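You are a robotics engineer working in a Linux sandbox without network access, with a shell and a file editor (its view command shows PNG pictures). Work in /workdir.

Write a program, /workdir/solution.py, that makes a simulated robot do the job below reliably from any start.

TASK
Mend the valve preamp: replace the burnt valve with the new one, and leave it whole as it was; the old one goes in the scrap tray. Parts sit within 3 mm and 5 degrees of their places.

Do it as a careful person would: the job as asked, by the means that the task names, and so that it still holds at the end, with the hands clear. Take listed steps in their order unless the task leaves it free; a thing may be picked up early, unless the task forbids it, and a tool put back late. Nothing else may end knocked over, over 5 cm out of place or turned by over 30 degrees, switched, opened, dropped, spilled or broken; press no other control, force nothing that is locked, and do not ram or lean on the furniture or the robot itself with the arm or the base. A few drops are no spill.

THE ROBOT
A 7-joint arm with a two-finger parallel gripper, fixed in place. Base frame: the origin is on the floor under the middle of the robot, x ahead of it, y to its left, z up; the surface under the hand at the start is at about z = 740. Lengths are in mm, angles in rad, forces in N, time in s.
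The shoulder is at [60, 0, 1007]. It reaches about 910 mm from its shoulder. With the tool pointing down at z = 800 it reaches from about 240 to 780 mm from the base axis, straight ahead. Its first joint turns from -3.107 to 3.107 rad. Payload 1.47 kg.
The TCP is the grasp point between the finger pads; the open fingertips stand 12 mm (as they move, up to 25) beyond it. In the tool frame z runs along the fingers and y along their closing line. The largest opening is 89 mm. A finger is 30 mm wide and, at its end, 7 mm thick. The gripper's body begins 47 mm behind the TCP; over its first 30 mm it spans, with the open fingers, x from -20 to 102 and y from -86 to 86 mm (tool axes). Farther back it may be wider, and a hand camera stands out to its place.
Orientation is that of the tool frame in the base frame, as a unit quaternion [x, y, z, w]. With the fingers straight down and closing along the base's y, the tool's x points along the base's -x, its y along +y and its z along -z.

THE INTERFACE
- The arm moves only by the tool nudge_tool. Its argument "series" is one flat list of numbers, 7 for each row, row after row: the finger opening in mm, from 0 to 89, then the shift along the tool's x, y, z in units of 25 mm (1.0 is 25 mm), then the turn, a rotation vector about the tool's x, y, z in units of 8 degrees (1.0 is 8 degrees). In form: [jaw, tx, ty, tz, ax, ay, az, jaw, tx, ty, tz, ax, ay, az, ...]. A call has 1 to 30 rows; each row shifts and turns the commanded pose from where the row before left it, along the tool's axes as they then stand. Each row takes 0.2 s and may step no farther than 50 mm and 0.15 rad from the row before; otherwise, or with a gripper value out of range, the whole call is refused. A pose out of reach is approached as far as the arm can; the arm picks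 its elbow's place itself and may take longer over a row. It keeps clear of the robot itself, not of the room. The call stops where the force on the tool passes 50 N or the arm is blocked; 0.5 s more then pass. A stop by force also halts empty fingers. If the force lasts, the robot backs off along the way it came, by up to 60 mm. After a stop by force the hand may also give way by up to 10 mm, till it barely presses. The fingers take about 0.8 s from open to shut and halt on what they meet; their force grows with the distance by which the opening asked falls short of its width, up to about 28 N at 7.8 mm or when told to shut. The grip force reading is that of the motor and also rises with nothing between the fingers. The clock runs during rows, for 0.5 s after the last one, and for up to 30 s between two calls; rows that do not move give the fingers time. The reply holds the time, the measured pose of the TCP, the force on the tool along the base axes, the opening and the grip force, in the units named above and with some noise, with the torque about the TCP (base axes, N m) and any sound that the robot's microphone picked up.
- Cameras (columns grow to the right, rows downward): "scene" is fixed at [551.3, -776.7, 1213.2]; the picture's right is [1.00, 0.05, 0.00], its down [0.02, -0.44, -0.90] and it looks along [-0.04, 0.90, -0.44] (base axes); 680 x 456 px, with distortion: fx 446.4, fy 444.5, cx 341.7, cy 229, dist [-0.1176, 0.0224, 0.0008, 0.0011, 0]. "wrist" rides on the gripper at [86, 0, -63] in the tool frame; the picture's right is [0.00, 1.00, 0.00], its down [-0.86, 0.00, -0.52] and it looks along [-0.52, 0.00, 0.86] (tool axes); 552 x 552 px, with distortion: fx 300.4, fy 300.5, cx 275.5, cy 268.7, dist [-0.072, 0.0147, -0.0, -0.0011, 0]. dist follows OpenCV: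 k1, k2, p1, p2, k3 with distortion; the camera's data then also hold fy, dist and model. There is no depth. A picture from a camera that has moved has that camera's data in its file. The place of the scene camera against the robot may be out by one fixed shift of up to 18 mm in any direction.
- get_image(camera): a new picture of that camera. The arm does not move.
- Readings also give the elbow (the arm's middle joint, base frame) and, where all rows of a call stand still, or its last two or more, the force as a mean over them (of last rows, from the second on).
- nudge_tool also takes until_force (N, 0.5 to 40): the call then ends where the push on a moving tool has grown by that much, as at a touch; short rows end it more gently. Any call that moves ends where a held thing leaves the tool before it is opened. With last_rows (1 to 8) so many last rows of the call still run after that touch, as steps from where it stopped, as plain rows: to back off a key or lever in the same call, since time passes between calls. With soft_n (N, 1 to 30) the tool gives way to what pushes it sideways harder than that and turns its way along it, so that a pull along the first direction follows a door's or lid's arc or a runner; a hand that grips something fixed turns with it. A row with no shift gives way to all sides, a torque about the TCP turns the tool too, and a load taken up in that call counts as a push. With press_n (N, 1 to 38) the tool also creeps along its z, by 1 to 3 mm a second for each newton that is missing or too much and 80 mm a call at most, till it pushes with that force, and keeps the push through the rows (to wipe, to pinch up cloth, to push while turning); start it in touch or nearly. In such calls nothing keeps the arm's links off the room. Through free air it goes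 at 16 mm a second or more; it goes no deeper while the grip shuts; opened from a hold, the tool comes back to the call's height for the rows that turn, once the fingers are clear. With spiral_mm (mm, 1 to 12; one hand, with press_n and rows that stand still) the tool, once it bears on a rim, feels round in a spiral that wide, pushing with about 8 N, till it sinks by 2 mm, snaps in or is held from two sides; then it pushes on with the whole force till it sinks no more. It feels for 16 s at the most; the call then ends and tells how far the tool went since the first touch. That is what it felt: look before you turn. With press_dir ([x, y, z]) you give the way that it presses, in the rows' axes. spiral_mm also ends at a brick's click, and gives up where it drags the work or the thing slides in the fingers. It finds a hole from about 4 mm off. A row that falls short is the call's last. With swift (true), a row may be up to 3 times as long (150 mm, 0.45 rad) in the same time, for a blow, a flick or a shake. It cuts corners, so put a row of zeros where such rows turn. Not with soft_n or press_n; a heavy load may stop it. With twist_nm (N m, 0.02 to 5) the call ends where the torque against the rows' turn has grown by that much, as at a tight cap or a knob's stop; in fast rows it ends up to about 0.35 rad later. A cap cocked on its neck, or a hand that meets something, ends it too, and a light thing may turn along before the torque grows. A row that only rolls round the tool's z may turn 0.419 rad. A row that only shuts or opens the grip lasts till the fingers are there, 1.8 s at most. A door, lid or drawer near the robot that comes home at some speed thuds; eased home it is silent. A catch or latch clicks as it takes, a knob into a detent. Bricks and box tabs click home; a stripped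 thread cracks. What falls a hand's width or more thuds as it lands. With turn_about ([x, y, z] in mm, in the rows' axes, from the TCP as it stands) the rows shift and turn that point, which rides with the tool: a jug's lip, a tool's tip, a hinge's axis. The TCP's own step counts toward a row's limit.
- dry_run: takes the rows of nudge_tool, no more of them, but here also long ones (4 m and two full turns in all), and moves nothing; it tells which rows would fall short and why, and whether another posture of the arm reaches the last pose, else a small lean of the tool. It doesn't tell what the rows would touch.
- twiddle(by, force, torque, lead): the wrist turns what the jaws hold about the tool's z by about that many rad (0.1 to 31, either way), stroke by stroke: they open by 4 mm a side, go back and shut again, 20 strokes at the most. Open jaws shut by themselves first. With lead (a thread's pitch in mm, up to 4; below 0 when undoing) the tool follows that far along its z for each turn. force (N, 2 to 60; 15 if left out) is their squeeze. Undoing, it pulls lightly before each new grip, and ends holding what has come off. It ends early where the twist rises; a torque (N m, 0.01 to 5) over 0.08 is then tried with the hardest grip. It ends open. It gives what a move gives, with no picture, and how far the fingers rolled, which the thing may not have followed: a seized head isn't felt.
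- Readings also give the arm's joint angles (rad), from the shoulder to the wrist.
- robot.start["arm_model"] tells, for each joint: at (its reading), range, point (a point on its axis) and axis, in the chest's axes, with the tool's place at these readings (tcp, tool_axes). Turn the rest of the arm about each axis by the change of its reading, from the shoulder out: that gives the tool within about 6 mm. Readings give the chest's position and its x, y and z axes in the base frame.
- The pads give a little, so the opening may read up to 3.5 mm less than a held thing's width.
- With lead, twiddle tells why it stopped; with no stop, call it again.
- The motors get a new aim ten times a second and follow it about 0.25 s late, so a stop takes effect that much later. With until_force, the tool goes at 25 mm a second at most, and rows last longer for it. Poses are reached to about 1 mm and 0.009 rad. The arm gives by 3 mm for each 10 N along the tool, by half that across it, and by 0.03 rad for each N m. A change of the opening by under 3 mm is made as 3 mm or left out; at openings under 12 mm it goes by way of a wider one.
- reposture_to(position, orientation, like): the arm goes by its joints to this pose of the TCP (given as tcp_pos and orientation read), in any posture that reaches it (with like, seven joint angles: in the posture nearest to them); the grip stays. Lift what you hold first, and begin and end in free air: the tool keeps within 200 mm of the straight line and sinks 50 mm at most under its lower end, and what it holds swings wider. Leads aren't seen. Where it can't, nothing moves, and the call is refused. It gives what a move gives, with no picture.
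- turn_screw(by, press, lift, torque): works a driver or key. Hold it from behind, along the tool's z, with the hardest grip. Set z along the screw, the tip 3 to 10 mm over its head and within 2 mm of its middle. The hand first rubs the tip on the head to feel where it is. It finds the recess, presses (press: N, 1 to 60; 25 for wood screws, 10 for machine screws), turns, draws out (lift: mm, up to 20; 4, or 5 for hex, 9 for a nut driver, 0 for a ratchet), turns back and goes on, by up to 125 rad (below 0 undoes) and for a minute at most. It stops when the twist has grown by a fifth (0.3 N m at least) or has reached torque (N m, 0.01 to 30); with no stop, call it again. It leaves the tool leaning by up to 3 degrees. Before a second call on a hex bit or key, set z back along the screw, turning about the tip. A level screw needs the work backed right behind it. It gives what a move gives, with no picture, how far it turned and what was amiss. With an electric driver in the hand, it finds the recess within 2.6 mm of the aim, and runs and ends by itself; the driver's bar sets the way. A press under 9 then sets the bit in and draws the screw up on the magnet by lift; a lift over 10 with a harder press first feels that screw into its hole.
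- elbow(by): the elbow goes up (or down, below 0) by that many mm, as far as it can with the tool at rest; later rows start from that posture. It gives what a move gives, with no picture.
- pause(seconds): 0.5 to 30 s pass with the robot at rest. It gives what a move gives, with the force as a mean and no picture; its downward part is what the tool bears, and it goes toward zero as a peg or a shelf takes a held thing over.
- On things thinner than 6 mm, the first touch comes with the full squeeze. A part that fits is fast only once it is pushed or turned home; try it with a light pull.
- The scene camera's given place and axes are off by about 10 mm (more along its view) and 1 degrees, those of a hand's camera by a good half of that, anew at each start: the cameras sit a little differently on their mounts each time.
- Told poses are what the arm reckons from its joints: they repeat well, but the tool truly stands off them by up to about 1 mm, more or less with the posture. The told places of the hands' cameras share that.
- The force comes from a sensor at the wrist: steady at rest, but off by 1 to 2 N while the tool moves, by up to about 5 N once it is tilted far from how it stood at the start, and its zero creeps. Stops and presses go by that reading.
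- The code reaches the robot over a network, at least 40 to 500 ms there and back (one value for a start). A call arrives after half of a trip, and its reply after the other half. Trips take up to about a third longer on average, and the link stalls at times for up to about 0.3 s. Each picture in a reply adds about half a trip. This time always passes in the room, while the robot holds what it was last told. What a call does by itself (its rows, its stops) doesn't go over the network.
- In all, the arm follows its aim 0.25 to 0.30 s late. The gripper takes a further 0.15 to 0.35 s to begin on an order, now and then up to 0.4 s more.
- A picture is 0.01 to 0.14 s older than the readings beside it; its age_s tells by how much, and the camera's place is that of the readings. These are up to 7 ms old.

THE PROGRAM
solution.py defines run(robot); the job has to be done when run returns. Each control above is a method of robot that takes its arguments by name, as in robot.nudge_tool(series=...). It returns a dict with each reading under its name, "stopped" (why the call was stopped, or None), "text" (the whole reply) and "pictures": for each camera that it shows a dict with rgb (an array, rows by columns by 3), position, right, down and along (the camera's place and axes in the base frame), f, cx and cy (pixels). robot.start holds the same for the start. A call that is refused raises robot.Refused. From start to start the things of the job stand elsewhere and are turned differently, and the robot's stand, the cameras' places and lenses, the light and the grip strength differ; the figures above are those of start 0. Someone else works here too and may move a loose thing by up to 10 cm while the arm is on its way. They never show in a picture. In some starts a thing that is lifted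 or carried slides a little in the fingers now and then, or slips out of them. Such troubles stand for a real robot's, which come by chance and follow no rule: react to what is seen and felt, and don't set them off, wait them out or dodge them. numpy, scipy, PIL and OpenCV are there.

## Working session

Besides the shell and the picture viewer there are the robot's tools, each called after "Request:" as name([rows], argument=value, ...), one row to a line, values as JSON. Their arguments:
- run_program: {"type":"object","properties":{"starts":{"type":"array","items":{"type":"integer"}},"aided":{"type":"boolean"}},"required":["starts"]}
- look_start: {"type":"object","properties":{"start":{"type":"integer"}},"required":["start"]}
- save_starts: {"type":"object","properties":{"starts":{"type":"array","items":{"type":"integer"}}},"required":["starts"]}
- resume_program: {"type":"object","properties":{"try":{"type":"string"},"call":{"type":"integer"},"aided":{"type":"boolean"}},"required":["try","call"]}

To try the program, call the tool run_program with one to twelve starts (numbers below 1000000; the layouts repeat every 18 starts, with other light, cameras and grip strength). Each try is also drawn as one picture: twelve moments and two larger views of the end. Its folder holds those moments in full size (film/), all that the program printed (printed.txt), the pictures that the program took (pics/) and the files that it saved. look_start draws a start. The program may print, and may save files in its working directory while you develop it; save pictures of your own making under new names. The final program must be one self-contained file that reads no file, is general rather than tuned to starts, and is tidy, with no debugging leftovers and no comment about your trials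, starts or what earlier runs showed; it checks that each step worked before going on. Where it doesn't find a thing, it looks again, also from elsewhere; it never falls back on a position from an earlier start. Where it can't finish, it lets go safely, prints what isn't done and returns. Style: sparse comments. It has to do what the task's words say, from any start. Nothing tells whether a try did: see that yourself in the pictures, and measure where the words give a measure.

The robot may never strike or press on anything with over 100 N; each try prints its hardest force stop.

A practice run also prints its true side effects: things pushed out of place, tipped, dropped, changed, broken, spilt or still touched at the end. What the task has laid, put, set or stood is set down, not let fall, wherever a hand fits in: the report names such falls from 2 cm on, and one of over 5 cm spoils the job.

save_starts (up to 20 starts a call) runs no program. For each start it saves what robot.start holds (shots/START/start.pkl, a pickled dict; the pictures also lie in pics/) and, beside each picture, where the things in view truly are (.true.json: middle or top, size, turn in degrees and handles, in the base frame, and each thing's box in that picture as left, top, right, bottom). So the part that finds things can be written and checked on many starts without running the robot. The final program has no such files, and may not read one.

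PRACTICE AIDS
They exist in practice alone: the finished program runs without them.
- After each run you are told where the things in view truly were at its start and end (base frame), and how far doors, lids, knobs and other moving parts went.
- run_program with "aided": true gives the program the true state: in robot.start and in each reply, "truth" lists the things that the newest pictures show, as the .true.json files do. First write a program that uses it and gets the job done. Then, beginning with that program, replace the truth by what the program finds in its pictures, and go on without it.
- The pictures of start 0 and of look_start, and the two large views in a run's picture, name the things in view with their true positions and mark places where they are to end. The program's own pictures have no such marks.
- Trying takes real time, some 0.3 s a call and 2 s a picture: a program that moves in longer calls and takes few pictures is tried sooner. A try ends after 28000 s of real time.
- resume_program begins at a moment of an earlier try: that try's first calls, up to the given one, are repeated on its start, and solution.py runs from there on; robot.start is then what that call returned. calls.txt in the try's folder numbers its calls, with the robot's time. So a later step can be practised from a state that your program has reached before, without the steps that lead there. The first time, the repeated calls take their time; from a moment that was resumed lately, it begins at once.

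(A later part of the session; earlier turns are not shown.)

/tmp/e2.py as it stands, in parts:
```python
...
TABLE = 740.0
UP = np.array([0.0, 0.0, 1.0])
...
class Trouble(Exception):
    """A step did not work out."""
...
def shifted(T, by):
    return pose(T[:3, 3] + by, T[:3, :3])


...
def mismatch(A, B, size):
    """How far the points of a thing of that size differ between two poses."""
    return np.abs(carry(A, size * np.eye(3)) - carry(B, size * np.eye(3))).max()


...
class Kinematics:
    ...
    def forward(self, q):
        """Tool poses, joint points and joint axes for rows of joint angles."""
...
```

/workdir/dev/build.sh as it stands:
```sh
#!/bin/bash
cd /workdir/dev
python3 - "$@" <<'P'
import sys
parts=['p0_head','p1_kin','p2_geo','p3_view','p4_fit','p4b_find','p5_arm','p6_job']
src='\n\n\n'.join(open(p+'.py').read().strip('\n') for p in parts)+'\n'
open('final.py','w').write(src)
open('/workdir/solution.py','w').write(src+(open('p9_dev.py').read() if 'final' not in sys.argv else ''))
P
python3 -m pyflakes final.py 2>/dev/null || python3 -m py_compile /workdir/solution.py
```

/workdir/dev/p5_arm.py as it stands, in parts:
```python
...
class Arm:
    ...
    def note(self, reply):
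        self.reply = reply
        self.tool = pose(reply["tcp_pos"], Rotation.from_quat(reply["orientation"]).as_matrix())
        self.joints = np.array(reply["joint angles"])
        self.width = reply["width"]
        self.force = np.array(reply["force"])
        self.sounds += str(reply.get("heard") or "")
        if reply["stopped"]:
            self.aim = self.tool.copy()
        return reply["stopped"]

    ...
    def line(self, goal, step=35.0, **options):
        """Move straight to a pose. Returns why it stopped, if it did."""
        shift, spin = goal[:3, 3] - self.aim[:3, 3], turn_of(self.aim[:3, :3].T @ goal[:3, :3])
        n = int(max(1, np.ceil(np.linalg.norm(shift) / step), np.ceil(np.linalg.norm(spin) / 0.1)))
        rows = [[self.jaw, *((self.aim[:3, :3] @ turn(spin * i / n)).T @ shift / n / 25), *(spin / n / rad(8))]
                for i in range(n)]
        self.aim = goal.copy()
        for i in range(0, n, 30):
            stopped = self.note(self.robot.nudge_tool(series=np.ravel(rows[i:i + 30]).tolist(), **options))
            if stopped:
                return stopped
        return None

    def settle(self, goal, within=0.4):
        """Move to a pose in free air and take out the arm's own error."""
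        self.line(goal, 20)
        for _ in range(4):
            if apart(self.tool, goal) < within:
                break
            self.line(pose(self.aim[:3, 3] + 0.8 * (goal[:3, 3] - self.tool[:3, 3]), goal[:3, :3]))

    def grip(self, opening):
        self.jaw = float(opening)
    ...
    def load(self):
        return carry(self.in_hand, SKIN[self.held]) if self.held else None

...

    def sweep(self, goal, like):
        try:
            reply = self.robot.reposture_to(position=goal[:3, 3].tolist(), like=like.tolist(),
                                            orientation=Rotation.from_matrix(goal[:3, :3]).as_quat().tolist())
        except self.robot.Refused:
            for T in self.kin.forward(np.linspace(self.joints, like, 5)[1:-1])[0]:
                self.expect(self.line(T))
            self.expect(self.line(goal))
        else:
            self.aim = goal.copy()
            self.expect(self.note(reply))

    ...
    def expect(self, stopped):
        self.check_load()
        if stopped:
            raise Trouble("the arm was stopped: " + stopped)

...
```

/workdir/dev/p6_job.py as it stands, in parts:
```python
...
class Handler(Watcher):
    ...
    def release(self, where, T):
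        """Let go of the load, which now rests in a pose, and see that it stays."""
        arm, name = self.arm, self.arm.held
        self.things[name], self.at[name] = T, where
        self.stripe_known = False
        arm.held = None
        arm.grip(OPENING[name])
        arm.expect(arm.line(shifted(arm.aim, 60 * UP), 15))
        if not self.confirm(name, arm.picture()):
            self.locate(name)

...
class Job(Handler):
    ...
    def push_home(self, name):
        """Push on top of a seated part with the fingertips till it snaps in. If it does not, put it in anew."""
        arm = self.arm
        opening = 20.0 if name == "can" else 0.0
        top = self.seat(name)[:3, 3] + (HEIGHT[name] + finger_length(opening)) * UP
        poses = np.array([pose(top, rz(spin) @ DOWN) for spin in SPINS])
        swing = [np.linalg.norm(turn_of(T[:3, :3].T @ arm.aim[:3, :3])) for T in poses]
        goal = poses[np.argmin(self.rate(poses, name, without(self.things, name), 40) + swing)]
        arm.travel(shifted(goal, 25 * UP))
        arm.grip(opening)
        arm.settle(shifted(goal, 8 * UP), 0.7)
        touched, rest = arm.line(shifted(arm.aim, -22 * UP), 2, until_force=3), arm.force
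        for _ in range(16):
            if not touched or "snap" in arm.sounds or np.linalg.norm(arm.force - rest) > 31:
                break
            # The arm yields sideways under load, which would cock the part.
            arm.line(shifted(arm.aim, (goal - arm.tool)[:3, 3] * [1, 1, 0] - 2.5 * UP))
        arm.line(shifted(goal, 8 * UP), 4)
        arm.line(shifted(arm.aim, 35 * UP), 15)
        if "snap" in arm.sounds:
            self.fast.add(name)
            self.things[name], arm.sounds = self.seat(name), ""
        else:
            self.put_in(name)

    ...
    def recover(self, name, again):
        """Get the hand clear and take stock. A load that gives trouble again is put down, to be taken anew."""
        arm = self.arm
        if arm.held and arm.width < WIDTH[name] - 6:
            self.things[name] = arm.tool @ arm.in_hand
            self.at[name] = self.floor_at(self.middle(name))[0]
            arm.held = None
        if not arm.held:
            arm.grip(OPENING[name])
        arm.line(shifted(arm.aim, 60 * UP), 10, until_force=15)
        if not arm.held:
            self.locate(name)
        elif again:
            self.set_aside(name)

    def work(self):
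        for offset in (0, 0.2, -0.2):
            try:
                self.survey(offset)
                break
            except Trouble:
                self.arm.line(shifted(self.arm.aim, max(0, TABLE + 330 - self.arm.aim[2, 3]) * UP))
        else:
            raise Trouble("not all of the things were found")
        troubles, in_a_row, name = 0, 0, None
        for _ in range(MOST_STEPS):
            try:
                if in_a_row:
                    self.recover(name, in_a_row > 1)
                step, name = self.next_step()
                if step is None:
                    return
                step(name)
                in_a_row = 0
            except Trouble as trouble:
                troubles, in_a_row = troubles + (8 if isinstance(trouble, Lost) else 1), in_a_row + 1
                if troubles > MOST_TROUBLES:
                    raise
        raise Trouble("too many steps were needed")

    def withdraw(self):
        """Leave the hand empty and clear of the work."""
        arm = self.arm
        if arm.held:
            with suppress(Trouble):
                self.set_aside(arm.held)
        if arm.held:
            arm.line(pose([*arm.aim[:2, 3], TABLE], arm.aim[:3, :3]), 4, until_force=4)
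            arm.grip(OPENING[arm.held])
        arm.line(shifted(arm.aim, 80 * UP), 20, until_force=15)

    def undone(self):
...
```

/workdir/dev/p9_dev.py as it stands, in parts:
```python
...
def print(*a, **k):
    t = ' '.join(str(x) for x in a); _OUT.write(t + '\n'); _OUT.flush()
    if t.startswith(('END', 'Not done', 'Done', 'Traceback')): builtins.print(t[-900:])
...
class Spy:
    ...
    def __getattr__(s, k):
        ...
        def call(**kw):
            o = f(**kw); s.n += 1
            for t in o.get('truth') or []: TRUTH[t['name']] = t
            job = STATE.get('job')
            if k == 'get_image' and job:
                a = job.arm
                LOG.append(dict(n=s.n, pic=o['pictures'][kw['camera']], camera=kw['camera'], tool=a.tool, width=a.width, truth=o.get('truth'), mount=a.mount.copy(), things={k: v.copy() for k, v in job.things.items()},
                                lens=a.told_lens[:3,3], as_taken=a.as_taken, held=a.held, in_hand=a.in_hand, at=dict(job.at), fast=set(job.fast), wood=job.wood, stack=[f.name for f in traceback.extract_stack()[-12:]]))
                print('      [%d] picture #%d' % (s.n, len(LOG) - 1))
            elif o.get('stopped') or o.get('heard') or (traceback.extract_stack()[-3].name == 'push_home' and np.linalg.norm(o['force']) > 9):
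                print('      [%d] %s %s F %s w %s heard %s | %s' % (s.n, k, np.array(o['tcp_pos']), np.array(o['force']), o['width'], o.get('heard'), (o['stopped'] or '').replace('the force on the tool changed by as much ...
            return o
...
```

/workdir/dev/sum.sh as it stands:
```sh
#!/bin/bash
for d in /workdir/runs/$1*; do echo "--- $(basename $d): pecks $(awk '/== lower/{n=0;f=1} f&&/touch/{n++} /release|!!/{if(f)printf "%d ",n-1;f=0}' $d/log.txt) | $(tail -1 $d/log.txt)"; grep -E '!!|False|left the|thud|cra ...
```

```bash
cd /workdir; python3 - <<'P'
p='dev/p5_arm.py'; s=open(p).read()
def rep(a,b):
    global s
    assert s.count(a)==1,(s.count(a),a); s=s.replace(a,b)
rep('''        if reply["stopped"]:
            self.aim''','''        self.fell_short = "out of reach" in reply["text"]
        if reply["stopped"] or self.fell_short:
            self.aim''')
rep('''            if stopped:
                return stopped
        return None
''','''            if stopped:
                return stopped
            if self.fell_short:
                if mismatch(self.tool, goal, 60) > 3:
                    raise Trouble("the arm is at the end of its reach")
                break
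        return None

    def rise(self, by):
        """Go up as far as the arm gets freely."""
        with suppress(Trouble):
            self.line(shifted(self.aim, by * UP), 10, until_force=15)
''')
rep('''    def sweep(self, goal, like):
        try:''','''    def sweep(self, goal, like, splits=3):
        """Move by the joints. A move that is refused is made in halves."""
        try:''')
rep('''            for T in self.kin.forward(np.linspace(self.joints, like, 5)[1:-1])[0]:
                self.expect(self.line(T))
            self.expect(self.line(goal))
''','''            if splits:
                half = (self.joints + like) / 2
                self.sweep(self.kin.forward(half[None])[0][0], half, splits - 1)
                self.sweep(goal, like, splits - 1)
            else:
                self.expect(self.line(goal))
''')
open(p,'w').write(s)
p='dev/p6_job.py'; s=open(p).read()
rep('''        arm.expect(arm.line(shifted(arm.aim, 60 * UP), 15))
''','''        arm.rise(60)
''')
rep('''        arm.line(shifted(arm.aim, 35 * UP), 15)
''','''        arm.rise(35)
''')
rep('''        arm.line(shifted(arm.aim, 60 * UP), 10, until_force=15)
''','''        arm.rise(60)
''')
rep('''self.arm.line(shifted(self.arm.aim, max(0, TABLE + 330 - self.arm.aim[2, 3]) * UP))''','''self.arm.rise(max(0, TABLE + 330 - self.arm.aim[2, 3]))''')
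rep('''        arm.line(shifted(arm.aim, 80 * UP), 20, until_force=15)
''','''        arm.rise(80)
''')
open(p,'w').write(s)
p='dev/p9_dev.py'; s=open(p).read()
rep('''            o = f(**kw); s.n += 1
''','''            try: o = f(**kw); s.n += 1
            except s.r.Refused as x:
                print('      REFUSED %s after %d: %s' % (k, s.n, str(x)[:60])); raise
            if 'out of reach' in o['text']: print('      SHORT [%d] %s in %s' % (s.n, [v for kk, v in o.items() if 'reach' in kk], [f.name for f in traceback.extract_stack()[-5:-1]]))
''')
open(p,'w').write(s)
P
sed -i "s/'!!|False|/'!!|SHORT|False|/" dev/sum.sh; dev/build.sh; grep -n "arm.line\|arm.settle" dev/p6_job.py | cut -c1-140; python3 -c "
import pickle,glob
s=pickle.load(open(glob.glob('/workdir/shots/*/start.pkl')[0],'rb')); print(s.keys())"
```

```text
416:        arm.settle(shifted(goal, 30 * UP), 1.0)
417:        arm.expect(arm.line(goal, 6, until_force=8))
418:        arm.settle(goal, 0.7)
426:        arm.expect(arm.line(shifted(arm.aim, 16 * UP), 2.5))
427:        arm.expect(arm.line(shifted(arm.aim, (self.lift_for(name, where) - 16) * UP), 12))
450:        arm.line(shifted(over, 15 * unit(over[:3, 1] * [1, 1, 0])), 10)
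451:        touched = arm.line(shifted(arm.aim, -50 * UP), 3, until_force=3)
459:        arm.line(shifted(arm.aim, 6 * UP))
460:        arm.line(shifted(target @ inverse(arm.in_hand), (PINS + 6) * UP), 10)
479:        arm.settle(goal(max(above(), stages[0])))
482:            stopped = arm.line(shifted(arm.aim, (height - above()) * UP), 2 if height < 0 else 4, until_force=force)
487:                arm.settle(goal(height))
493:                arm.line(shifted(arm.aim, 4 * UP))
500:                arm.settle(goal(above()), 0.25)
604:        arm.settle(shifted(goal, 8 * UP), 0.7)
605:        touched, rest = arm.line(shifted(arm.aim, -22 * UP), 2, until_force=3), arm.force
610:            arm.line(shifted(arm.aim, (goal - arm.tool)[:3, 3] * [1, 1, 0] - 2.5 * UP))
611:        arm.line(shifted(goal, 8 * UP), 4)
697:            arm.line(pose([*arm.aim[:2, 3], TABLE], arm.aim[:3, :3]), 4, until_force=4)
dict_keys(['stopped', 'text', 'time', 'tcp_pos', 'orientation', 'force', 'moment', 'width', 'grip_force', 'joint angles', 'elbow', 'chest position', 'chest axes', 'pictures', 'arm_model'])
```

Request:
run_program(starts=[6015,258,259,260,261,262,264,267,273,275,276,291], aided=true)

```text
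start 6015: the program ran to its end; ended at 911 s after 564 calls; force stops 0; side effects: none; picture: runs/043_start6015/film.png
truly, at the start (base frame, mm): valve preamp middle [369.0, 527.0, 792.0], turned -46.0 degrees; new valve middle [194.0, 710.0, 755.0], turned 72.0 degrees; shield can middle [326.0, 555.0, 843.0], turned -46.0 degrees; guard cage middle [326.0, 555.0, 855.0], turned -46.0 degrees; scrap tray top [639.0, 385.0, 744.0], turned -30.0 degrees; scrap tray middle [639.0, 385.0, 752.0], turned -30.0 degrees
truly, at the end (base frame, mm): valve preamp middle [369.0, 527.0, 792.0], turned -46.0 degrees; shield can middle [326.0, 555.0, 843.0], turned -46.0 degrees; guard cage middle [326.0, 555.0, 855.0], turned -46.0 degrees; burnt valve middle [634.0, 383.0, 759.0], turned 51.0 degrees; scrap tray top [639.0, 385.0, 744.0], turned -30.0 degrees; valve holder middle [296.0, 749.0, 751.0], turned -45.0 degrees
END t=911 calls 553 pics 75 cpu 76

start 258: the program ran to its end; ended at 558 s after 397 calls; force stops 0; side effects: none; picture: runs/043_start258/film.png
truly, at the start (base frame, mm): valve preamp middle [612.0, 60.0, 792.0], turned -109.0 degrees; new valve middle [608.0, 316.0, 755.0], turned 34.0 degrees; shield can middle [617.0, 112.0, 843.0], turned -109.0 degrees; guard cage middle [617.0, 112.0, 855.0], turned -109.0 degrees; scrap tray top [833.0, -161.0, 744.0], turned -59.0 degrees
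truly, at the end (base frame, mm): valve preamp middle [612.0, 60.0, 792.0], turned -109.0 degrees; shield can middle [617.0, 112.0, 843.0], turned -108.0 degrees; guard cage middle [617.0, 112.0, 855.0], turned -110.0 degrees; burnt valve middle [827.0, -161.0, 759.0], turned 20.0 degrees; scrap tray top [833.0, -161.0, 744.0], turned -59.0 degrees; valve holder middle [789.0, 320.0, 751.0], turned -90.0 degrees
END t=558 calls 391 pics 48 cpu 54

start 259: the program ran to its end; ended at 524 s after 318 calls; force stops 0; side effects: none; picture: runs/043_start259/film.png
truly, at the start (base frame, mm): valve preamp middle [382.0, 270.0, 792.0], turned -47.0 degrees; new valve middle [237.0, 456.0, 755.0], turned -37.0 degrees; shield can middle [340.0, 299.0, 843.0], turned -47.0 degrees; guard cage middle [340.0, 299.0, 855.0], turned -47.0 degrees; scrap tray top [533.0, 341.0, 744.0], turned -55.0 degrees; valve holder middle [297.0, 608.0, 751.0], turned -45.0 degrees
truly, at the end (base frame, mm): valve preamp middle [382.0, 270.0, 792.0], turned -47.0 degrees; shield can middle [340.0, 299.0, 843.0], turned -47.0 degrees; guard cage middle [340.0, 299.0, 855.0], turned -47.0 degrees; burnt valve middle [531.0, 340.0, 759.0], turned -145.0 degrees; scrap tray top [533.0, 341.0, 744.0], turned -55.0 degrees; scrap tray middle [533.0, 341.0, 752.0], turned -55.0 degrees; valve holder middle [297.0, 608.0, 751.0], turned -45.0 degrees
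END t=524 calls 318 pics 39 cpu 54

start 260: the program ran to its end; ended at 448 s after 314 calls; force stops 0; side effects: none; picture: runs/043_start260/film.png
truly, at the start (base frame, mm): valve preamp middle [438.0, -468.0, 792.0], turned -72.0 degrees; new valve middle [686.0, -349.0, 755.0], turned -66.0 degrees; shield can middle [411.0, -424.0, 843.0], turned -72.0 degrees; guard cage middle [411.0, -424.0, 855.0], turned -72.0 degrees; scrap tray top [274.0, -613.0, 744.0], turned -133.0 degrees; scrap tray middle [274.0, -613.0, 752.0], turned -133.0 degrees
truly, at the end (base frame, mm): valve preamp middle [438.0, -468.0, 792.0], turned -72.0 degrees; shield can middle [411.0, -424.0, 843.0], turned -73.0 degrees; guard cage middle [411.0, -424.0, 855.0], turned -72.0 degrees; burnt valve middle [273.0, -610.0, 759.0], turned 137.0 degrees; scrap tray top [274.0, -613.0, 744.0], turned -133.0 degrees; scrap tray middle [274.0, -613.0, 752.0], turned -133.0 degrees
END t=448 calls 312 pics 39 cpu 55

start 261: the program ran to its end; ended at 493 s after 309 calls; force stops 0; side effects: none; picture: runs/043_start261/film.png
truly, at the start (base frame, mm): valve preamp middle [564.0, -90.0, 792.0], turned -78.0 degrees; new valve middle [752.0, 98.0, 755.0], turned -140.0 degrees; shield can middle [541.0, -44.0, 843.0], turned -78.0 degrees; guard cage middle [541.0, -44.0, 855.0], turned -78.0 degrees; scrap tray top [754.0, -280.0, 744.0], turned -87.0 degrees
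truly, at the end (base frame, mm): valve preamp middle [564.0, -90.0, 792.0], turned -78.0 degrees; shield can middle [542.0, -44.0, 843.0], turned -78.0 degrees; guard cage middle [542.0, -44.0, 855.0], turned -78.0 degrees; burnt valve middle [754.0, -278.0, 759.0], turned -168.0 degrees; scrap tray top [754.0, -280.0, 744.0], turned -87.0 degrees; scrap tray middle [754.0, -280.0, 752.0], turned -87.0 degrees
END t=493 calls 309 pics 39 cpu 61

start 262: the program ran to its end; ended at 533 s after 375 calls; force stops 0; side effects: none; picture: runs/043_start262/film.png
truly, at the start (base frame, mm): valve preamp middle [212.0, 458.0, 792.0], turned -49.0 degrees; new valve middle [343.0, 699.0, 755.0], turned 67.0 degrees; shield can middle [170.0, 488.0, 843.0], turned -49.0 degrees; guard cage middle [170.0, 488.0, 855.0], turned -49.0 degrees; scrap tray top [594.0, 355.0, 744.0], turned -14.0 degrees; scrap tray middle [594.0, 355.0, 752.0], turned -14.0 degrees; valve holder middle [256.0, 658.0, 751.0], turned -82.0 degrees
truly, at the end (base frame, mm): valve preamp middle [212.0, 458.0, 792.0], turned -49.0 degrees; shield can middle [170.0, 488.0, 843.0], turned -45.0 degrees; guard cage middle [170.0, 488.0, 855.0], turned -49.0 degrees; burnt valve middle [593.0, 355.0, 759.0], turned 74.0 degrees; scrap tray top [594.0, 355.0, 744.0], turned -14.0 degrees; valve holder middle [256.0, 658.0, 751.0], turned -82.0 degrees
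END t=533 calls 375 pics 48 cpu 61

start 264: the program ran to its end; ended at 579 s after 359 calls; force stops 0; side effects: none; picture: runs/043_start264/film.png
truly, at the start (base frame, mm): valve preamp middle [210.0, 522.0, 792.0], turned -57.0 degrees; new valve middle [132.0, 757.0, 756.0], turned -35.0 degrees; shield can middle [172.0, 558.0, 843.0], turned -57.0 degrees; guard cage middle [172.0, 558.0, 855.0], turned -57.0 degrees; scrap tray top [429.0, 386.0, 744.0], turned -60.0 degrees; scrap tray middle [429.0, 386.0, 752.0], turned -60.0 degrees
truly, at the end (base frame, mm): valve preamp middle [210.0, 522.0, 792.0], turned -57.0 degrees; shield can middle [172.0, 558.0, 843.0], turned -60.0 degrees; guard cage middle [172.0, 558.0, 855.0], turned -56.0 degrees; burnt valve middle [429.0, 384.0, 759.0], turned -160.0 degrees; scrap tray top [429.0, 386.0, 744.0], turned -60.0 degrees; valve holder middle [226.0, 750.0, 751.0], turned -45.0 degrees; scrap tray middle [429.0, 386.0, 752.0], turned -60.0 degrees
END t=578 calls 358 pics 47 cpu 68

start 267: the program ran to its end; ended at 843 s after 459 calls; force stops 0; side effects: none; picture: runs/043_start267/film.png
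truly, at the start (base frame, mm): valve preamp middle [196.0, 579.0, 792.0], turned -42.0 degrees; new valve middle [278.0, 712.0, 755.0], turned -111.0 degrees; shield can middle [151.0, 604.0, 843.0], turned -42.0 degrees; guard cage middle [151.0, 604.0, 855.0], turned -42.0 degrees; scrap tray top [383.0, 405.0, 744.0], turned -29.0 degrees; scrap tray middle [383.0, 405.0, 752.0], turned -29.0 degrees
truly, at the end (base frame, mm): valve preamp middle [196.0, 580.0, 792.0], turned -42.0 degrees; shield can middle [151.0, 604.0, 843.0], turned -43.0 degrees; guard cage middle [151.0, 604.0, 855.0], turned -43.0 degrees; burnt valve middle [384.0, 404.0, 759.0], turned -127.0 degrees; scrap tray top [383.0, 405.0, 744.0], turned -29.0 degrees; valve holder middle [261.0, 795.0, 751.0], turned -69.0 degrees; scrap tray middle [383.0, 405.0, 752.0], turned -29.0 degrees
END t=842 calls 459 pics 60 cpu 58

start 273: the program ran to its end; ended at 613 s after 418 calls; force stops 0; side effects: none; picture: runs/043_start273/film.png
truly, at the start (base frame, mm): valve preamp middle [369.0, 527.0, 792.0], turned -46.0 degrees; new valve middle [194.0, 710.0, 755.0], turned 72.0 degrees; shield can middle [326.0, 555.0, 843.0], turned -46.0 degrees; guard cage middle [326.0, 555.0, 855.0], turned -46.0 degrees; scrap tray top [639.0, 385.0, 744.0], turned -30.0 degrees
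truly, at the end (base frame, mm): valve preamp middle [369.0, 527.0, 792.0], turned -46.0 degrees; shield can middle [326.0, 555.0, 843.0], turned -46.0 degrees; guard cage middle [326.0, 555.0, 855.0], turned -46.0 degrees; burnt valve middle [637.0, 381.0, 759.0], turned 48.0 degrees; scrap tray top [639.0, 385.0, 744.0], turned -30.0 degrees; valve holder middle [296.0, 750.0, 751.0], turned -45.0 degrees
END t=613 calls 410 pics 54 cpu 66

start 275: the program ran to its end; ended at 500 s after 349 calls; force stops 0; side effects: none; picture: runs/043_start275/film.png
truly, at the start (base frame, mm): valve preamp middle [239.0, 589.0, 792.0], turned -41.0 degrees; new valve middle [436.0, 493.0, 755.0], turned -103.0 degrees; shield can middle [194.0, 613.0, 843.0], turned -41.0 degrees; guard cage middle [194.0, 613.0, 855.0], turned -41.0 degrees; scrap tray top [559.0, 354.0, 744.0], turned -58.0 degrees
truly, at the end (base frame, mm): valve preamp middle [239.0, 589.0, 792.0], turned -41.0 degrees; shield can middle [194.0, 613.0, 843.0], turned -42.0 degrees; guard cage middle [194.0, 613.0, 855.0], turned -41.0 degrees; burnt valve middle [557.0, 356.0, 759.0], turned 30.0 degrees; scrap tray top [559.0, 354.0, 744.0], turned -58.0 degrees; valve holder middle [368.0, 678.0, 751.0], turned -45.0 degrees
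END t=500 calls 349 pics 40 cpu 48

start 276: the program ran to its end; ended at 712 s after 393 calls; force stops 0; side effects: none; picture: runs/043_start276/film.png
truly, at the start (base frame, mm): valve preamp middle [612.0, 61.0, 792.0], turned -109.0 degrees; new valve middle [608.0, 316.0, 755.0], turned 34.0 degrees; shield can middle [617.0, 112.0, 843.0], turned -109.0 degrees; guard cage middle [617.0, 112.0, 855.0], turned -109.0 degrees; scrap tray top [833.0, -161.0, 744.0], turned -59.0 degrees
truly, at the end (base frame, mm): valve preamp middle [612.0, 61.0, 792.0], turned -109.0 degrees; shield can middle [617.0, 112.0, 843.0], turned -109.0 degrees; guard cage middle [617.0, 112.0, 855.0], turned -110.0 degrees; burnt valve middle [831.0, -161.0, 759.0], turned 21.0 degrees; scrap tray top [833.0, -161.0, 744.0], turned -59.0 degrees; valve holder middle [790.0, 320.0, 751.0], turned -90.0 degrees
END t=712 calls 388 pics 47 cpu 57

start 291: the program ran to its end; ended at 608 s after 409 calls; force stops 0; side effects: none; picture: runs/043_start291/film.png
truly, at the start (base frame, mm): valve preamp middle [369.0, 527.0, 792.0], turned -46.0 degrees; new valve middle [194.0, 710.0, 755.0], turned 72.0 degrees; shield can middle [326.0, 555.0, 843.0], turned -46.0 degrees; guard cage middle [326.0, 555.0, 855.0], turned -46.0 degrees; scrap tray top [639.0, 385.0, 744.0], turned -30.0 degrees
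truly, at the end (base frame, mm): valve preamp middle [369.0, 527.0, 792.0], turned -46.0 degrees; shield can middle [326.0, 555.0, 843.0], turned -46.0 degrees; guard cage middle [326.0, 555.0, 855.0], turned -46.0 degrees; burnt valve middle [636.0, 381.0, 759.0], turned 49.0 degrees; scrap tray top [639.0, 385.0, 744.0], turned -30.0 degrees; valve holder middle [297.0, 750.0, 751.0], turned -45.0 degrees
END t=608 calls 401 pics 47 cpu 61
```

```bash
cd /workdir; dev/sum.sh 043 170 8; for d in runs/043*; do echo -n "$(grep -c 'heard.*snap' $d/log.txt)/$(grep -c '== push_home' $d/log.txt) r$(grep -c REFUSED $d/log.txt)  "; done
```

```text
--- 043_start258: pecks 3 0 0 0 1 1 1 0  | END t=558 calls 391 pics 48 cpu 54
--- 043_start259: pecks 1 0 0 0 1 2 0  | END t=524 calls 318 pics 39 cpu 54
--- 043_start260: pecks 1 0 0 0 1 1 0  | END t=448 calls 312 pics 39 cpu 55
--- 043_start261: pecks 1 0 0 0 1 0 0  | END t=493 calls 309 pics 39 cpu 61
--- 043_start262: pecks 0 1 0 0 0 1 2 0  | END t=533 calls 375 pics 48 cpu 61
--- 043_start264: pecks 0 1 0 0 0 1 0 0  | END t=578 calls 358 pics 47 cpu 68
   confirm(cage) False share 0.08 moved [0. 0. 0.] 0.0 [0.1s]
   !! pick(cage): the cage was not where it had been
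--- 043_start267: pecks 0 1 0 0 0 1 1 1 1 0 0  | END t=842 calls 459 pics 60 cpu 58
--- 043_start273: pecks 0 1 -1 0 0 1 1 1 0 0  | END t=613 calls 410 pics 54 cpu 66
      [116] nudge_tool [615.6  84.  890.2] F [-0.1 -0.3 -0.2] w 0.0 heard None | stopped in row 7: the held thing left the tool; th
   !! lower(): the cage has left the hand
--- 043_start275: pecks 0 1 0 0 0 1 0 0  | END t=500 calls 349 pics 40 cpu 48
--- 043_start276: pecks 4 0 0 0 1 1 0 0  | END t=712 calls 388 pics 47 cpu 57
--- 043_start291: pecks 0 1 0 0 0 1 1 0 0  | END t=608 calls 401 pics 47 cpu 61
--- 043_start6015: pecks 0 1 0 0 0 1 -1 0 3 1 1 0 0  | END t=911 calls 553 pics 75 cpu 76
INJECT drop new valve
   !! gauge(): the new valve has left the hand
   !! lower(): the new valve has left the hand
3/3 r6  3/3 r0  3/3 r2  3/3 r0  3/3 r0  3/3 r1  3/3 r0  3/3 r8  3/3 r0  3/3 r5  3/3 r8  3/3 r11  
```

Request:
run_program(starts=[263,265,266,268,269,270,271,272,274,277,278,279], aided=true)

```text
start 263: the program ran to its end; ended at 614 s after 426 calls; force stops 0; side effects: none; picture: runs/044_start263/film.png
truly, at the start (base frame, mm): valve preamp middle [316.0, 364.0, 792.0], turned -37.0 degrees; new valve middle [213.0, 495.0, 755.0], turned -141.0 degrees; shield can middle [269.0, 385.0, 843.0], turned -37.0 degrees; guard cage middle [269.0, 385.0, 855.0], turned -37.0 degrees; scrap tray top [595.0, 256.0, 744.0], turned -42.0 degrees; scrap tray middle [595.0, 256.0, 752.0], turned -42.0 degrees
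truly, at the end (base frame, mm): valve preamp middle [316.0, 364.0, 792.0], turned -37.0 degrees; shield can middle [269.0, 385.0, 843.0], turned -30.0 degrees; guard cage middle [269.0, 385.0, 855.0], turned -37.0 degrees; burnt valve middle [596.0, 255.0, 759.0], turned 50.0 degrees; scrap tray top [595.0, 256.0, 744.0], turned -42.0 degrees; valve holder middle [261.0, 643.0, 751.0], turned -45.0 degrees
END t=614 calls 425 pics 47 cpu 66

start 265: the program ran to its end; ended at 622 s after 393 calls; force stops 0; side effects: none; picture: runs/044_start265/film.png
truly, at the start (base frame, mm): valve preamp middle [364.0, 324.0, 792.0], turned -20.0 degrees; new valve middle [193.0, 505.0, 755.0], turned 34.0 degrees; shield can middle [313.0, 329.0, 843.0], turned -20.0 degrees; guard cage middle [313.0, 329.0, 855.0], turned -20.0 degrees; scrap tray top [701.0, 420.0, 744.0], turned -56.0 degrees
truly, at the end (base frame, mm): valve preamp middle [364.0, 324.0, 792.0], turned -20.0 degrees; shield can middle [313.0, 329.0, 843.0], turned -14.0 degrees; guard cage middle [313.0, 329.0, 855.0], turned -20.0 degrees; burnt valve middle [696.0, 425.0, 759.0], turned -60.0 degrees; scrap tray top [701.0, 420.0, 744.0], turned -56.0 degrees
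END t=622 calls 393 pics 47 cpu 58

start 266: the program ran to its end; ended at 555 s after 359 calls; force stops 0; side effects: none; picture: runs/044_start266/film.png
truly, at the start (base frame, mm): valve preamp middle [497.0, 275.0, 792.0], turned -37.0 degrees; new valve middle [343.0, 386.0, 755.0], turned 137.0 degrees; shield can middle [450.0, 296.0, 843.0], turned -37.0 degrees; guard cage middle [450.0, 296.0, 855.0], turned -37.0 degrees; scrap tray top [730.0, 343.0, 744.0], turned -41.0 degrees
truly, at the end (base frame, mm): valve preamp middle [497.0, 275.0, 792.0], turned -37.0 degrees; shield can middle [450.0, 296.0, 843.0], turned -37.0 degrees; guard cage middle [450.0, 296.0, 855.0], turned -37.0 degrees; burnt valve middle [728.0, 344.0, 759.0], turned -122.0 degrees; scrap tray top [730.0, 343.0, 744.0], turned -41.0 degrees; scrap tray middle [730.0, 343.0, 752.0], turned -41.0 degrees
END t=555 calls 359 pics 46 cpu 58

start 268: the program ran to its end; ended at 542 s after 339 calls; force stops 0; side effects: none; picture: runs/044_start268/film.png
truly, at the start (base frame, mm): valve preamp middle [537.0, 168.0, 792.0], turned -84.0 degrees; new valve middle [729.0, 84.0, 755.0], turned 155.0 degrees; shield can middle [520.0, 217.0, 843.0], turned -84.0 degrees; guard cage middle [520.0, 217.0, 855.0], turned -84.0 degrees; scrap tray top [562.0, -61.0, 744.0], turned -168.0 degrees
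truly, at the end (base frame, mm): valve preamp middle [537.0, 168.0, 792.0], turned -84.0 degrees; shield can middle [520.0, 217.0, 843.0], turned -84.0 degrees; guard cage middle [520.0, 217.0, 855.0], turned -84.0 degrees; burnt valve middle [561.0, -61.0, 759.0], turned 5.0 degrees; scrap tray top [562.0, -61.0, 744.0], turned -168.0 degrees; valve holder middle [690.0, 170.0, 751.0], turned -90.0 degrees; scrap tray middle [562.0, -61.0, 752.0], turned -168.0 degrees
END t=542 calls 339 pics 42 cpu 52

start 269: the program ran to its end; ended at 625 s after 434 calls; force stops 0; side effects: none; picture: runs/044_start269/film.png
truly, at the start (base frame, mm): valve preamp middle [501.0, -2.0, 792.0], turned -95.0 degrees; new valve middle [662.0, 240.0, 755.0], turned -173.0 degrees; shield can middle [494.0, 49.0, 843.0], turned -95.0 degrees; guard cage middle [494.0, 49.0, 855.0], turned -95.0 degrees; scrap tray top [738.0, 22.0, 744.0], turned -113.0 degrees
truly, at the end (base frame, mm): valve preamp middle [501.0, -2.0, 792.0], turned -95.0 degrees; shield can middle [494.0, 49.0, 843.0], turned -98.0 degrees; guard cage middle [494.0, 49.0, 855.0], turned -95.0 degrees; burnt valve middle [735.0, 23.0, 759.0], turned -12.0 degrees; scrap tray top [738.0, 22.0, 744.0], turned -113.0 degrees; scrap tray middle [738.0, 22.0, 752.0], turned -113.0 degrees
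END t=624 calls 434 pics 54 cpu 68

start 270: the program ran to its end; ended at 450 s after 316 calls; force stops 0; side effects: none; picture: runs/044_start270/film.png
truly, at the start (base frame, mm): valve preamp middle [442.0, -6.0, 792.0], turned -105.0 degrees; new valve middle [485.0, 259.0, 755.0], turned -69.0 degrees; shield can middle [444.0, 45.0, 843.0], turned -105.0 degrees; guard cage middle [444.0, 45.0, 855.0], turned -105.0 degrees; scrap tray top [601.0, -271.0, 744.0], turned -67.0 degrees; scrap tray middle [601.0, -271.0, 752.0], turned -67.0 degrees; valve holder middle [590.0, 220.0, 751.0], turned -90.0 degrees
truly, at the end (base frame, mm): valve preamp middle [442.0, -6.0, 792.0], turned -105.0 degrees; shield can middle [444.0, 45.0, 843.0], turned -106.0 degrees; guard cage middle [444.0, 45.0, 855.0], turned -105.0 degrees; burnt valve middle [598.0, -270.0, 759.0], turned -154.0 degrees; scrap tray top [601.0, -271.0, 744.0], turned -67.0 degrees; valve holder middle [590.0, 220.0, 751.0], turned -90.0 degrees
END t=450 calls 315 pics 40 cpu 55

start 271: the program ran to its end; ended at 448 s after 306 calls; force stops 0; side effects: none; picture: runs/044_start271/film.png
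truly, at the start (base frame, mm): valve preamp middle [396.0, 313.0, 792.0], turned -37.0 degrees; new valve middle [478.0, 116.0, 755.0], turned 38.0 degrees; shield can middle [349.0, 333.0, 843.0], turned -37.0 degrees; guard cage middle [349.0, 333.0, 855.0], turned -37.0 degrees; scrap tray top [471.0, -36.0, 744.0], turned -97.0 degrees
truly, at the end (base frame, mm): valve preamp middle [396.0, 313.0, 792.0], turned -37.0 degrees; shield can middle [349.0, 333.0, 843.0], turned -42.0 degrees; guard cage middle [349.0, 333.0, 855.0], turned -37.0 degrees; burnt valve middle [467.0, -36.0, 759.0], turned 4.0 degrees; scrap tray top [471.0, -36.0, 744.0], turned -97.0 degrees; valve holder middle [590.0, 369.0, 751.0], turned -90.0 degrees
END t=448 calls 306 pics 39 cpu 57

start 272: the program ran to its end; ended at 530 s after 368 calls; force stops 0; side effects: none; picture: runs/044_start272/film.png
truly, at the start (base frame, mm): valve preamp middle [433.0, 78.0, 792.0], turned -122.0 degrees; new valve middle [453.0, 258.0, 755.0], turned -27.0 degrees; shield can middle [450.0, 127.0, 843.0], turned -122.0 degrees; guard cage middle [450.0, 127.0, 855.0], turned -122.0 degrees; scrap tray top [517.0, -192.0, 744.0], turned -65.0 degrees
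truly, at the end (base frame, mm): valve preamp middle [433.0, 78.0, 792.0], turned -122.0 degrees; shield can middle [450.0, 127.0, 843.0], turned -119.0 degrees; guard cage middle [450.0, 127.0, 855.0], turned -122.0 degrees; burnt valve middle [514.0, -188.0, 759.0], turned -48.0 degrees; scrap tray top [517.0, -192.0, 744.0], turned -65.0 degrees; valve holder middle [590.0, 270.0, 751.0], turned -90.0 degrees
END t=530 calls 368 pics 47 cpu 62

start 274: the program ran to its end; ended at 477 s after 290 calls; force stops 0; side effects: none; picture: runs/044_start274/film.png
truly, at the start (base frame, mm): valve preamp middle [321.0, 375.0, 792.0], turned -49.0 degrees; new valve middle [144.0, 475.0, 755.0], turned -151.0 degrees; shield can middle [280.0, 405.0, 843.0], turned -49.0 degrees; guard cage middle [280.0, 405.0, 855.0], turned -49.0 degrees; scrap tray top [579.0, 423.0, 744.0], turned -13.0 degrees; scrap tray middle [579.0, 423.0, 752.0], turned -13.0 degrees
truly, at the end (base frame, mm): valve preamp middle [321.0, 375.0, 792.0], turned -49.0 degrees; shield can middle [280.0, 405.0, 843.0], turned -49.0 degrees; guard cage middle [280.0, 405.0, 855.0], turned -49.0 degrees; burnt valve middle [578.0, 422.0, 759.0], turned -101.0 degrees; scrap tray top [579.0, 423.0, 744.0], turned -13.0 degrees; scrap tray middle [579.0, 423.0, 752.0], turned -13.0 degrees; valve holder middle [262.0, 714.0, 751.0], turned -45.0 degrees
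END t=477 calls 290 pics 38 cpu 48

start 277: the program ran to its end; ended at 502 s after 330 calls; force stops 0; side effects: none; picture: runs/044_start277/film.png
truly, at the start (base frame, mm): valve preamp middle [382.0, 270.0, 792.0], turned -47.0 degrees; new valve middle [237.0, 456.0, 755.0], turned -37.0 degrees; shield can middle [340.0, 299.0, 843.0], turned -47.0 degrees; guard cage middle [340.0, 299.0, 855.0], turned -47.0 degrees; scrap tray top [533.0, 341.0, 744.0], turned -55.0 degrees; scrap tray middle [533.0, 341.0, 752.0], turned -55.0 degrees; valve holder middle [297.0, 608.0, 751.0], turned -45.0 degrees; preamp leaflet middle [664.0, 607.0, 873.0], turned -38.0 degrees
truly, at the end (base frame, mm): valve preamp middle [382.0, 270.0, 792.0], turned -47.0 degrees; shield can middle [340.0, 299.0, 843.0], turned -46.0 degrees; guard cage middle [340.0, 299.0, 855.0], turned -47.0 degrees; burnt valve middle [533.0, 342.0, 759.0], turned -137.0 degrees; scrap tray top [533.0, 341.0, 744.0], turned -55.0 degrees; scrap tray middle [533.0, 341.0, 752.0], turned -55.0 degrees; valve holder middle [297.0, 608.0, 751.0], turned -45.0 degrees
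END t=502 calls 330 pics 44 cpu 70

start 278: the program ran to its end; ended at 442 s after 305 calls; force stops 0; side effects: none; picture: runs/044_start278/film.png
truly, at the start (base frame, mm): valve preamp middle [438.0, -468.0, 792.0], turned -72.0 degrees; new valve middle [686.0, -349.0, 755.0], turned -66.0 degrees; shield can middle [411.0, -424.0, 843.0], turned -72.0 degrees; guard cage middle [411.0, -424.0, 855.0], turned -72.0 degrees; scrap tray top [274.0, -613.0, 744.0], turned -133.0 degrees; scrap tray middle [274.0, -613.0, 752.0], turned -133.0 degrees
truly, at the end (base frame, mm): valve preamp middle [438.0, -468.0, 792.0], turned -72.0 degrees; shield can middle [411.0, -424.0, 843.0], turned -72.0 degrees; guard cage middle [411.0, -424.0, 855.0], turned -72.0 degrees; burnt valve middle [272.0, -609.0, 759.0], turned 137.0 degrees; scrap tray top [274.0, -613.0, 744.0], turned -133.0 degrees; scrap tray middle [274.0, -613.0, 752.0], turned -133.0 degrees
END t=442 calls 301 pics 38 cpu 50

start 279: the program ran to its end; ended at 519 s after 301 calls; force stops 0; side effects: none; picture: runs/044_start279/film.png
truly, at the start (base frame, mm): valve preamp middle [564.0, -90.0, 792.0], turned -78.0 degrees; new valve middle [752.0, 98.0, 755.0], turned -140.0 degrees; shield can middle [541.0, -44.0, 843.0], turned -78.0 degrees; guard cage middle [541.0, -44.0, 855.0], turned -78.0 degrees; scrap tray top [754.0, -280.0, 744.0], turned -87.0 degrees
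truly, at the end (base frame, mm): valve preamp middle [564.0, -90.0, 792.0], turned -78.0 degrees; shield can middle [541.0, -44.0, 843.0], turned -78.0 degrees; guard cage middle [541.0, -44.0, 855.0], turned -78.0 degrees; burnt valve middle [751.0, -280.0, 759.0], turned -176.0 degrees; scrap tray top [754.0, -280.0, 744.0], turned -87.0 degrees; scrap tray middle [754.0, -280.0, 752.0], turned -87.0 degrees
END t=518 calls 301 pics 39 cpu 58
```

```bash
cd /workdir; dev/sum.sh 044 150 8; for d in runs/044*; do echo -n "$(grep -c 'heard.*snap' $d/log.txt)/$(grep -c '== push_home' $d/log.txt) r$(grep -c REFUSED $d/log.txt)  "; done
```

```text
--- 044_start263: pecks 0 3 0 0 0 1 8 0  | END t=614 calls 425 pics 47 cpu 66
      [264] nudge_tool [480.1 468.2 860.5] F [ 0.2 -0.2  0. ] w 29.9 heard None | stopped in row 3: the held thing left the tool; th
   !! pick(can): the can has left the hand
--- 044_start265: pecks 0 1 0 0 0 1 1 3 0  | END t=622 calls 393 pics 47 cpu 58
--- 044_start266: pecks 0 1 0 0 0 1 1 0 0  | END t=555 calls 359 pics 46 cpu 58
--- 044_start268: pecks 0 1 0 0 0 1 0 0  | END t=542 calls 339 pics 42 cpu 52
--- 044_start269: pecks 1 0 0 0 1 11 0  | END t=624 calls 434 pics 54 cpu 68
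      [56] reposture_to [671.9 341.8 910. ] F [-1.4 -1.6 -2.4] w 0.0 heard None | the held thing left the tool; the commanded pose i
   confirm(cage) False share 0.08 moved [0. 0. 0.] 0.0 [0.1s]
   !! pick(cage): the cage was not where it had been
--- 044_start270: pecks 2 0 0 0 1 0 0  | END t=450 calls 315 pics 40 cpu 55
--- 044_start271: pecks 2 0 0 0 1 0 0  | END t=448 calls 306 pics 39 cpu 57
--- 044_start272: pecks 0 1 0 0 0 1 1 0 0  | END t=530 calls 368 pics 47 cpu 62
--- 044_start274: pecks 1 0 0 0 1 0 0  | END t=477 calls 290 pics 38 cpu 48
--- 044_start277: pecks 2 0 0 0 1 0 0  | END t=502 calls 330 pics 44 cpu 70
      [93] nudge_tool [ 339.7  299.4 1014.8] F [-0.2  0.1  0.4] w 0.0 heard None | stopped in row 7: the held thing left the tool; th
   !! pick(cage): the cage has left the hand
      [280] nudge_tool [340.  298.9 916.9] F [-0.1 -0.1  0.7] w 20.0 heard None | stopped in row 5: the held thing left the tool; th
--- 044_start278: pecks 1 0 0 0 1 0 0  | END t=442 calls 301 pics 38 cpu 50
--- 044_start279: pecks 1 0 0 0 1 0 0  | END t=518 calls 301 pics 39 cpu 58
3/3 r1  3/3 r0  3/3 r0  3/3 r0  3/3 r0  3/3 r1  3/3 r0  3/3 r0  3/3 r0  3/3 r0  3/3 r4  3/3 r0  
```

```bash
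cd /workdir; dev/build.sh final; wc -l solution.py; awk 'length>120' solution.py | wc -l; grep -nE "truth|open\(|pickle|print\(|import " solution.py; grep -nE '#|"""' solution.py | grep -v -- '-----' | cut -c1-150 | awk -F: '{$1=""; print}' | sed 's/^ *//' | cut -c1-125
```

```text
1660 solution.py
0
2:from contextlib import suppress
3:from itertools import combinations, product
5:import cv2
6:import numpy as np
7:from scipy import ndimage, optimize
8:from scipy.spatial.transform import Rotation
1658:        print(f"Not done: {'; '.join(job.undone())} ({trouble}).")
"""Replace the burnt valve of the preamp. Lengths in mm, angles in rad, base frame."""
"""A step did not work out."""
"""The hand cannot get to where a step needs it."""
"""A thing is nowhere to be seen."""
"""Of the poses that look like T, the one that is turned least from the other."""
"""How far the points of a thing of that size differ between two poses."""
"""Tool poses, joint points and joint axes for rows of joint angles."""
"""Elbow-up postures for tool poses, and how awkward each is (inf  out of reach)."""
"""A box, or a cylinder along z, in the frame of the thing that it belongs to."""
"""Which of the sight lines from the eye to the points run through the solid."""
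"""Points all over the surface."""
# Origins  the preamp's on the table under the socket, with its front toward -y; a valve's under
# the middle of its base, with the stripe toward -y; the leaflet's at its lower edge.
# What hides other things (tops that bear them are left out), and what hides a thing's own edges.
"""How far the fingertips stand beyond the TCP."""
"""Distance of each point from the table and the things."""
"""T after a shift and a turn along its own axes."""
"""One picture with its camera. The mount is the correction of the camera's told place."""
"""Which points lie in the picture, hidden neither by the hand nor by the things."""
# How the colour changes across an edge, from outside to inside.
"""Rows of point, tangent, way to the inside, cue and weight."""
"""Where the sight lines graze a cylinder."""
"""Where the sight lines graze the round end of a cylinder."""
"""Where the sight lines graze the rounded upper edge of a cylinder."""
"""Look across each edge point for the edge. Returns the place found, the way across and the trust."""
"""Move the parts as one body, within the slack along the frame's axes, till their outlines match the views.
"""
"""How much the lightness changes along a valve's base, which should be plain."""
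"""By how much a valve's white stripe is turned from where its pose has it, and how sure that is."""
"""Mask of the picture without the hand and the things."""
"""Lightness, warmth (red over blue) and pinkness (the lack of green) of each pixel."""
"""The table's pinkness  the commonest in these pictures."""
"""Maps, from 0 to 1, of how each pixel differs from the table around it."""
# A thing's pose against the place on the floor where it lies, and the looks and poses in which it can rest.
# For each look  the grid's pitch, its symmetry, and what shows at which height.
"""The views' cue maps, laid out on a level grid."""
"""The best places on a level floor for a look, with their scores."""
"""Grid of places, and how far each lies inside the bare table top. Only there do the views' grains coincide."""
"""The hand camera's mount and the preamp's pose that suit all views of the closed preamp, and how well."""
"""A picture, taken once the arm has come to rest."""
"""Move straight to a pose. Returns why it stopped, if it did."""
"""Go up as far as the arm gets freely."""
"""Move to a pose in free air and take out the arm's own error."""
"""Least gap of the fingers, and of the rest of the arm with its load, at each posture."""
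"""Heights by which to rise before and to come down after the sweep of the joints."""
"""Move by the joints. A move that is refused is made in halves."""
"""Tool pose for the camera to see a point along an azimuth, pitched under the horizon, past any load."""
"""Take the handiest free view of a point, from within a sector of azimuths if given."""
# Tilts of the hand from a thing's axis, with their costs. Held aslant, it can both lie and stand.
# Heights over its seat at which a part may catch on the way down.
"""Tool pose in a thing's frame, tilted from its axis, with a corner of the pads that deep past the axis."""
"""Pose of a thing that lies at a place with the hand above it."""
"""The pads bring a round thing's axis into the plane between them."""
"""Knows where the things are, and looks for them when it does not."""
"""Note a thing's new place, and that of what rests on it."""
"""What may hide a thing, the load of the hand included."""
"""What bears a thing at a place, and the height of its top."""
"""Find all the things, the table's edges and the true place of the hand camera."""
"""The likeliest place on the table for a thing  its colours' score, its outline's share, its pose."""
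"""Look for the preamp, the holder or the tray near where it was."""
"""Poses in which the colours of the views let a loose thing rest."""
"""Poses on a grid in which a thing stands, lies, or leans on another."""
"""The pose, from near one of the starts, whose outline the views show best."""
"""Look from three sides for a loose thing near a place. False if it is not there."""
"""Look all over the table for a loose thing. False if it is not found."""
"""Look afresh for a thing and for what bears it."""
"""Refine the place of a thing in a near view. False if it is not there."""
"""See how the load sits in the hand. It may have slid outward or, more seldom, tipped between the pads.
"""
"""Look at the standing new valve from several sides till its stripe is seen."""
"""Plans grasps, and takes things from place to place."""
"""Bare places on the table within easy reach, away from the things and from the ways to them."""
"""How awkward it is to work at each of these tool poses and to rise from there."""
"""The best grasp and target. targets(grasp) lists poses of the thing with their costs."""
"""Carry the load over its target and check both. Returns the target as seen from there."""
"""Touch a valve down beside its hole, to feel how far it stands out of the hand."""
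"""Lower the load by touch. Where it catches on a rim, look again and feel round for the way in."""
"""Let go of the load, which now rests in a pose, and see that it stays."""
"""Stand a thing in one of these poses. If it lies so that the hand cannot, lay it more handily first."""
"""Lay a thing on the table where the hand can take it by one of the later holds."""
"""Stand the cage or the can on the table."""
"""Stand the new valve in the holder, where the hand can take it from above."""
"""Read the new valve's stripe. If it faces where the hand cannot look, turn the valve in the holder."""
"""Whether a part stands on its seat, the right way round."""
"""Push on top of a seated part with the fingertips till it snaps in. If it does not, put it in anew."""
# The arm yields sideways under load, which would cock the part.
"""The step that is due, and the thing that it deals with."""
"""Put the load down in a safe place."""
"""Get the hand clear and take stock. A load that gives trouble again is put down, to be taken anew."""
"""Leave the hand empty and clear of the work."""
```

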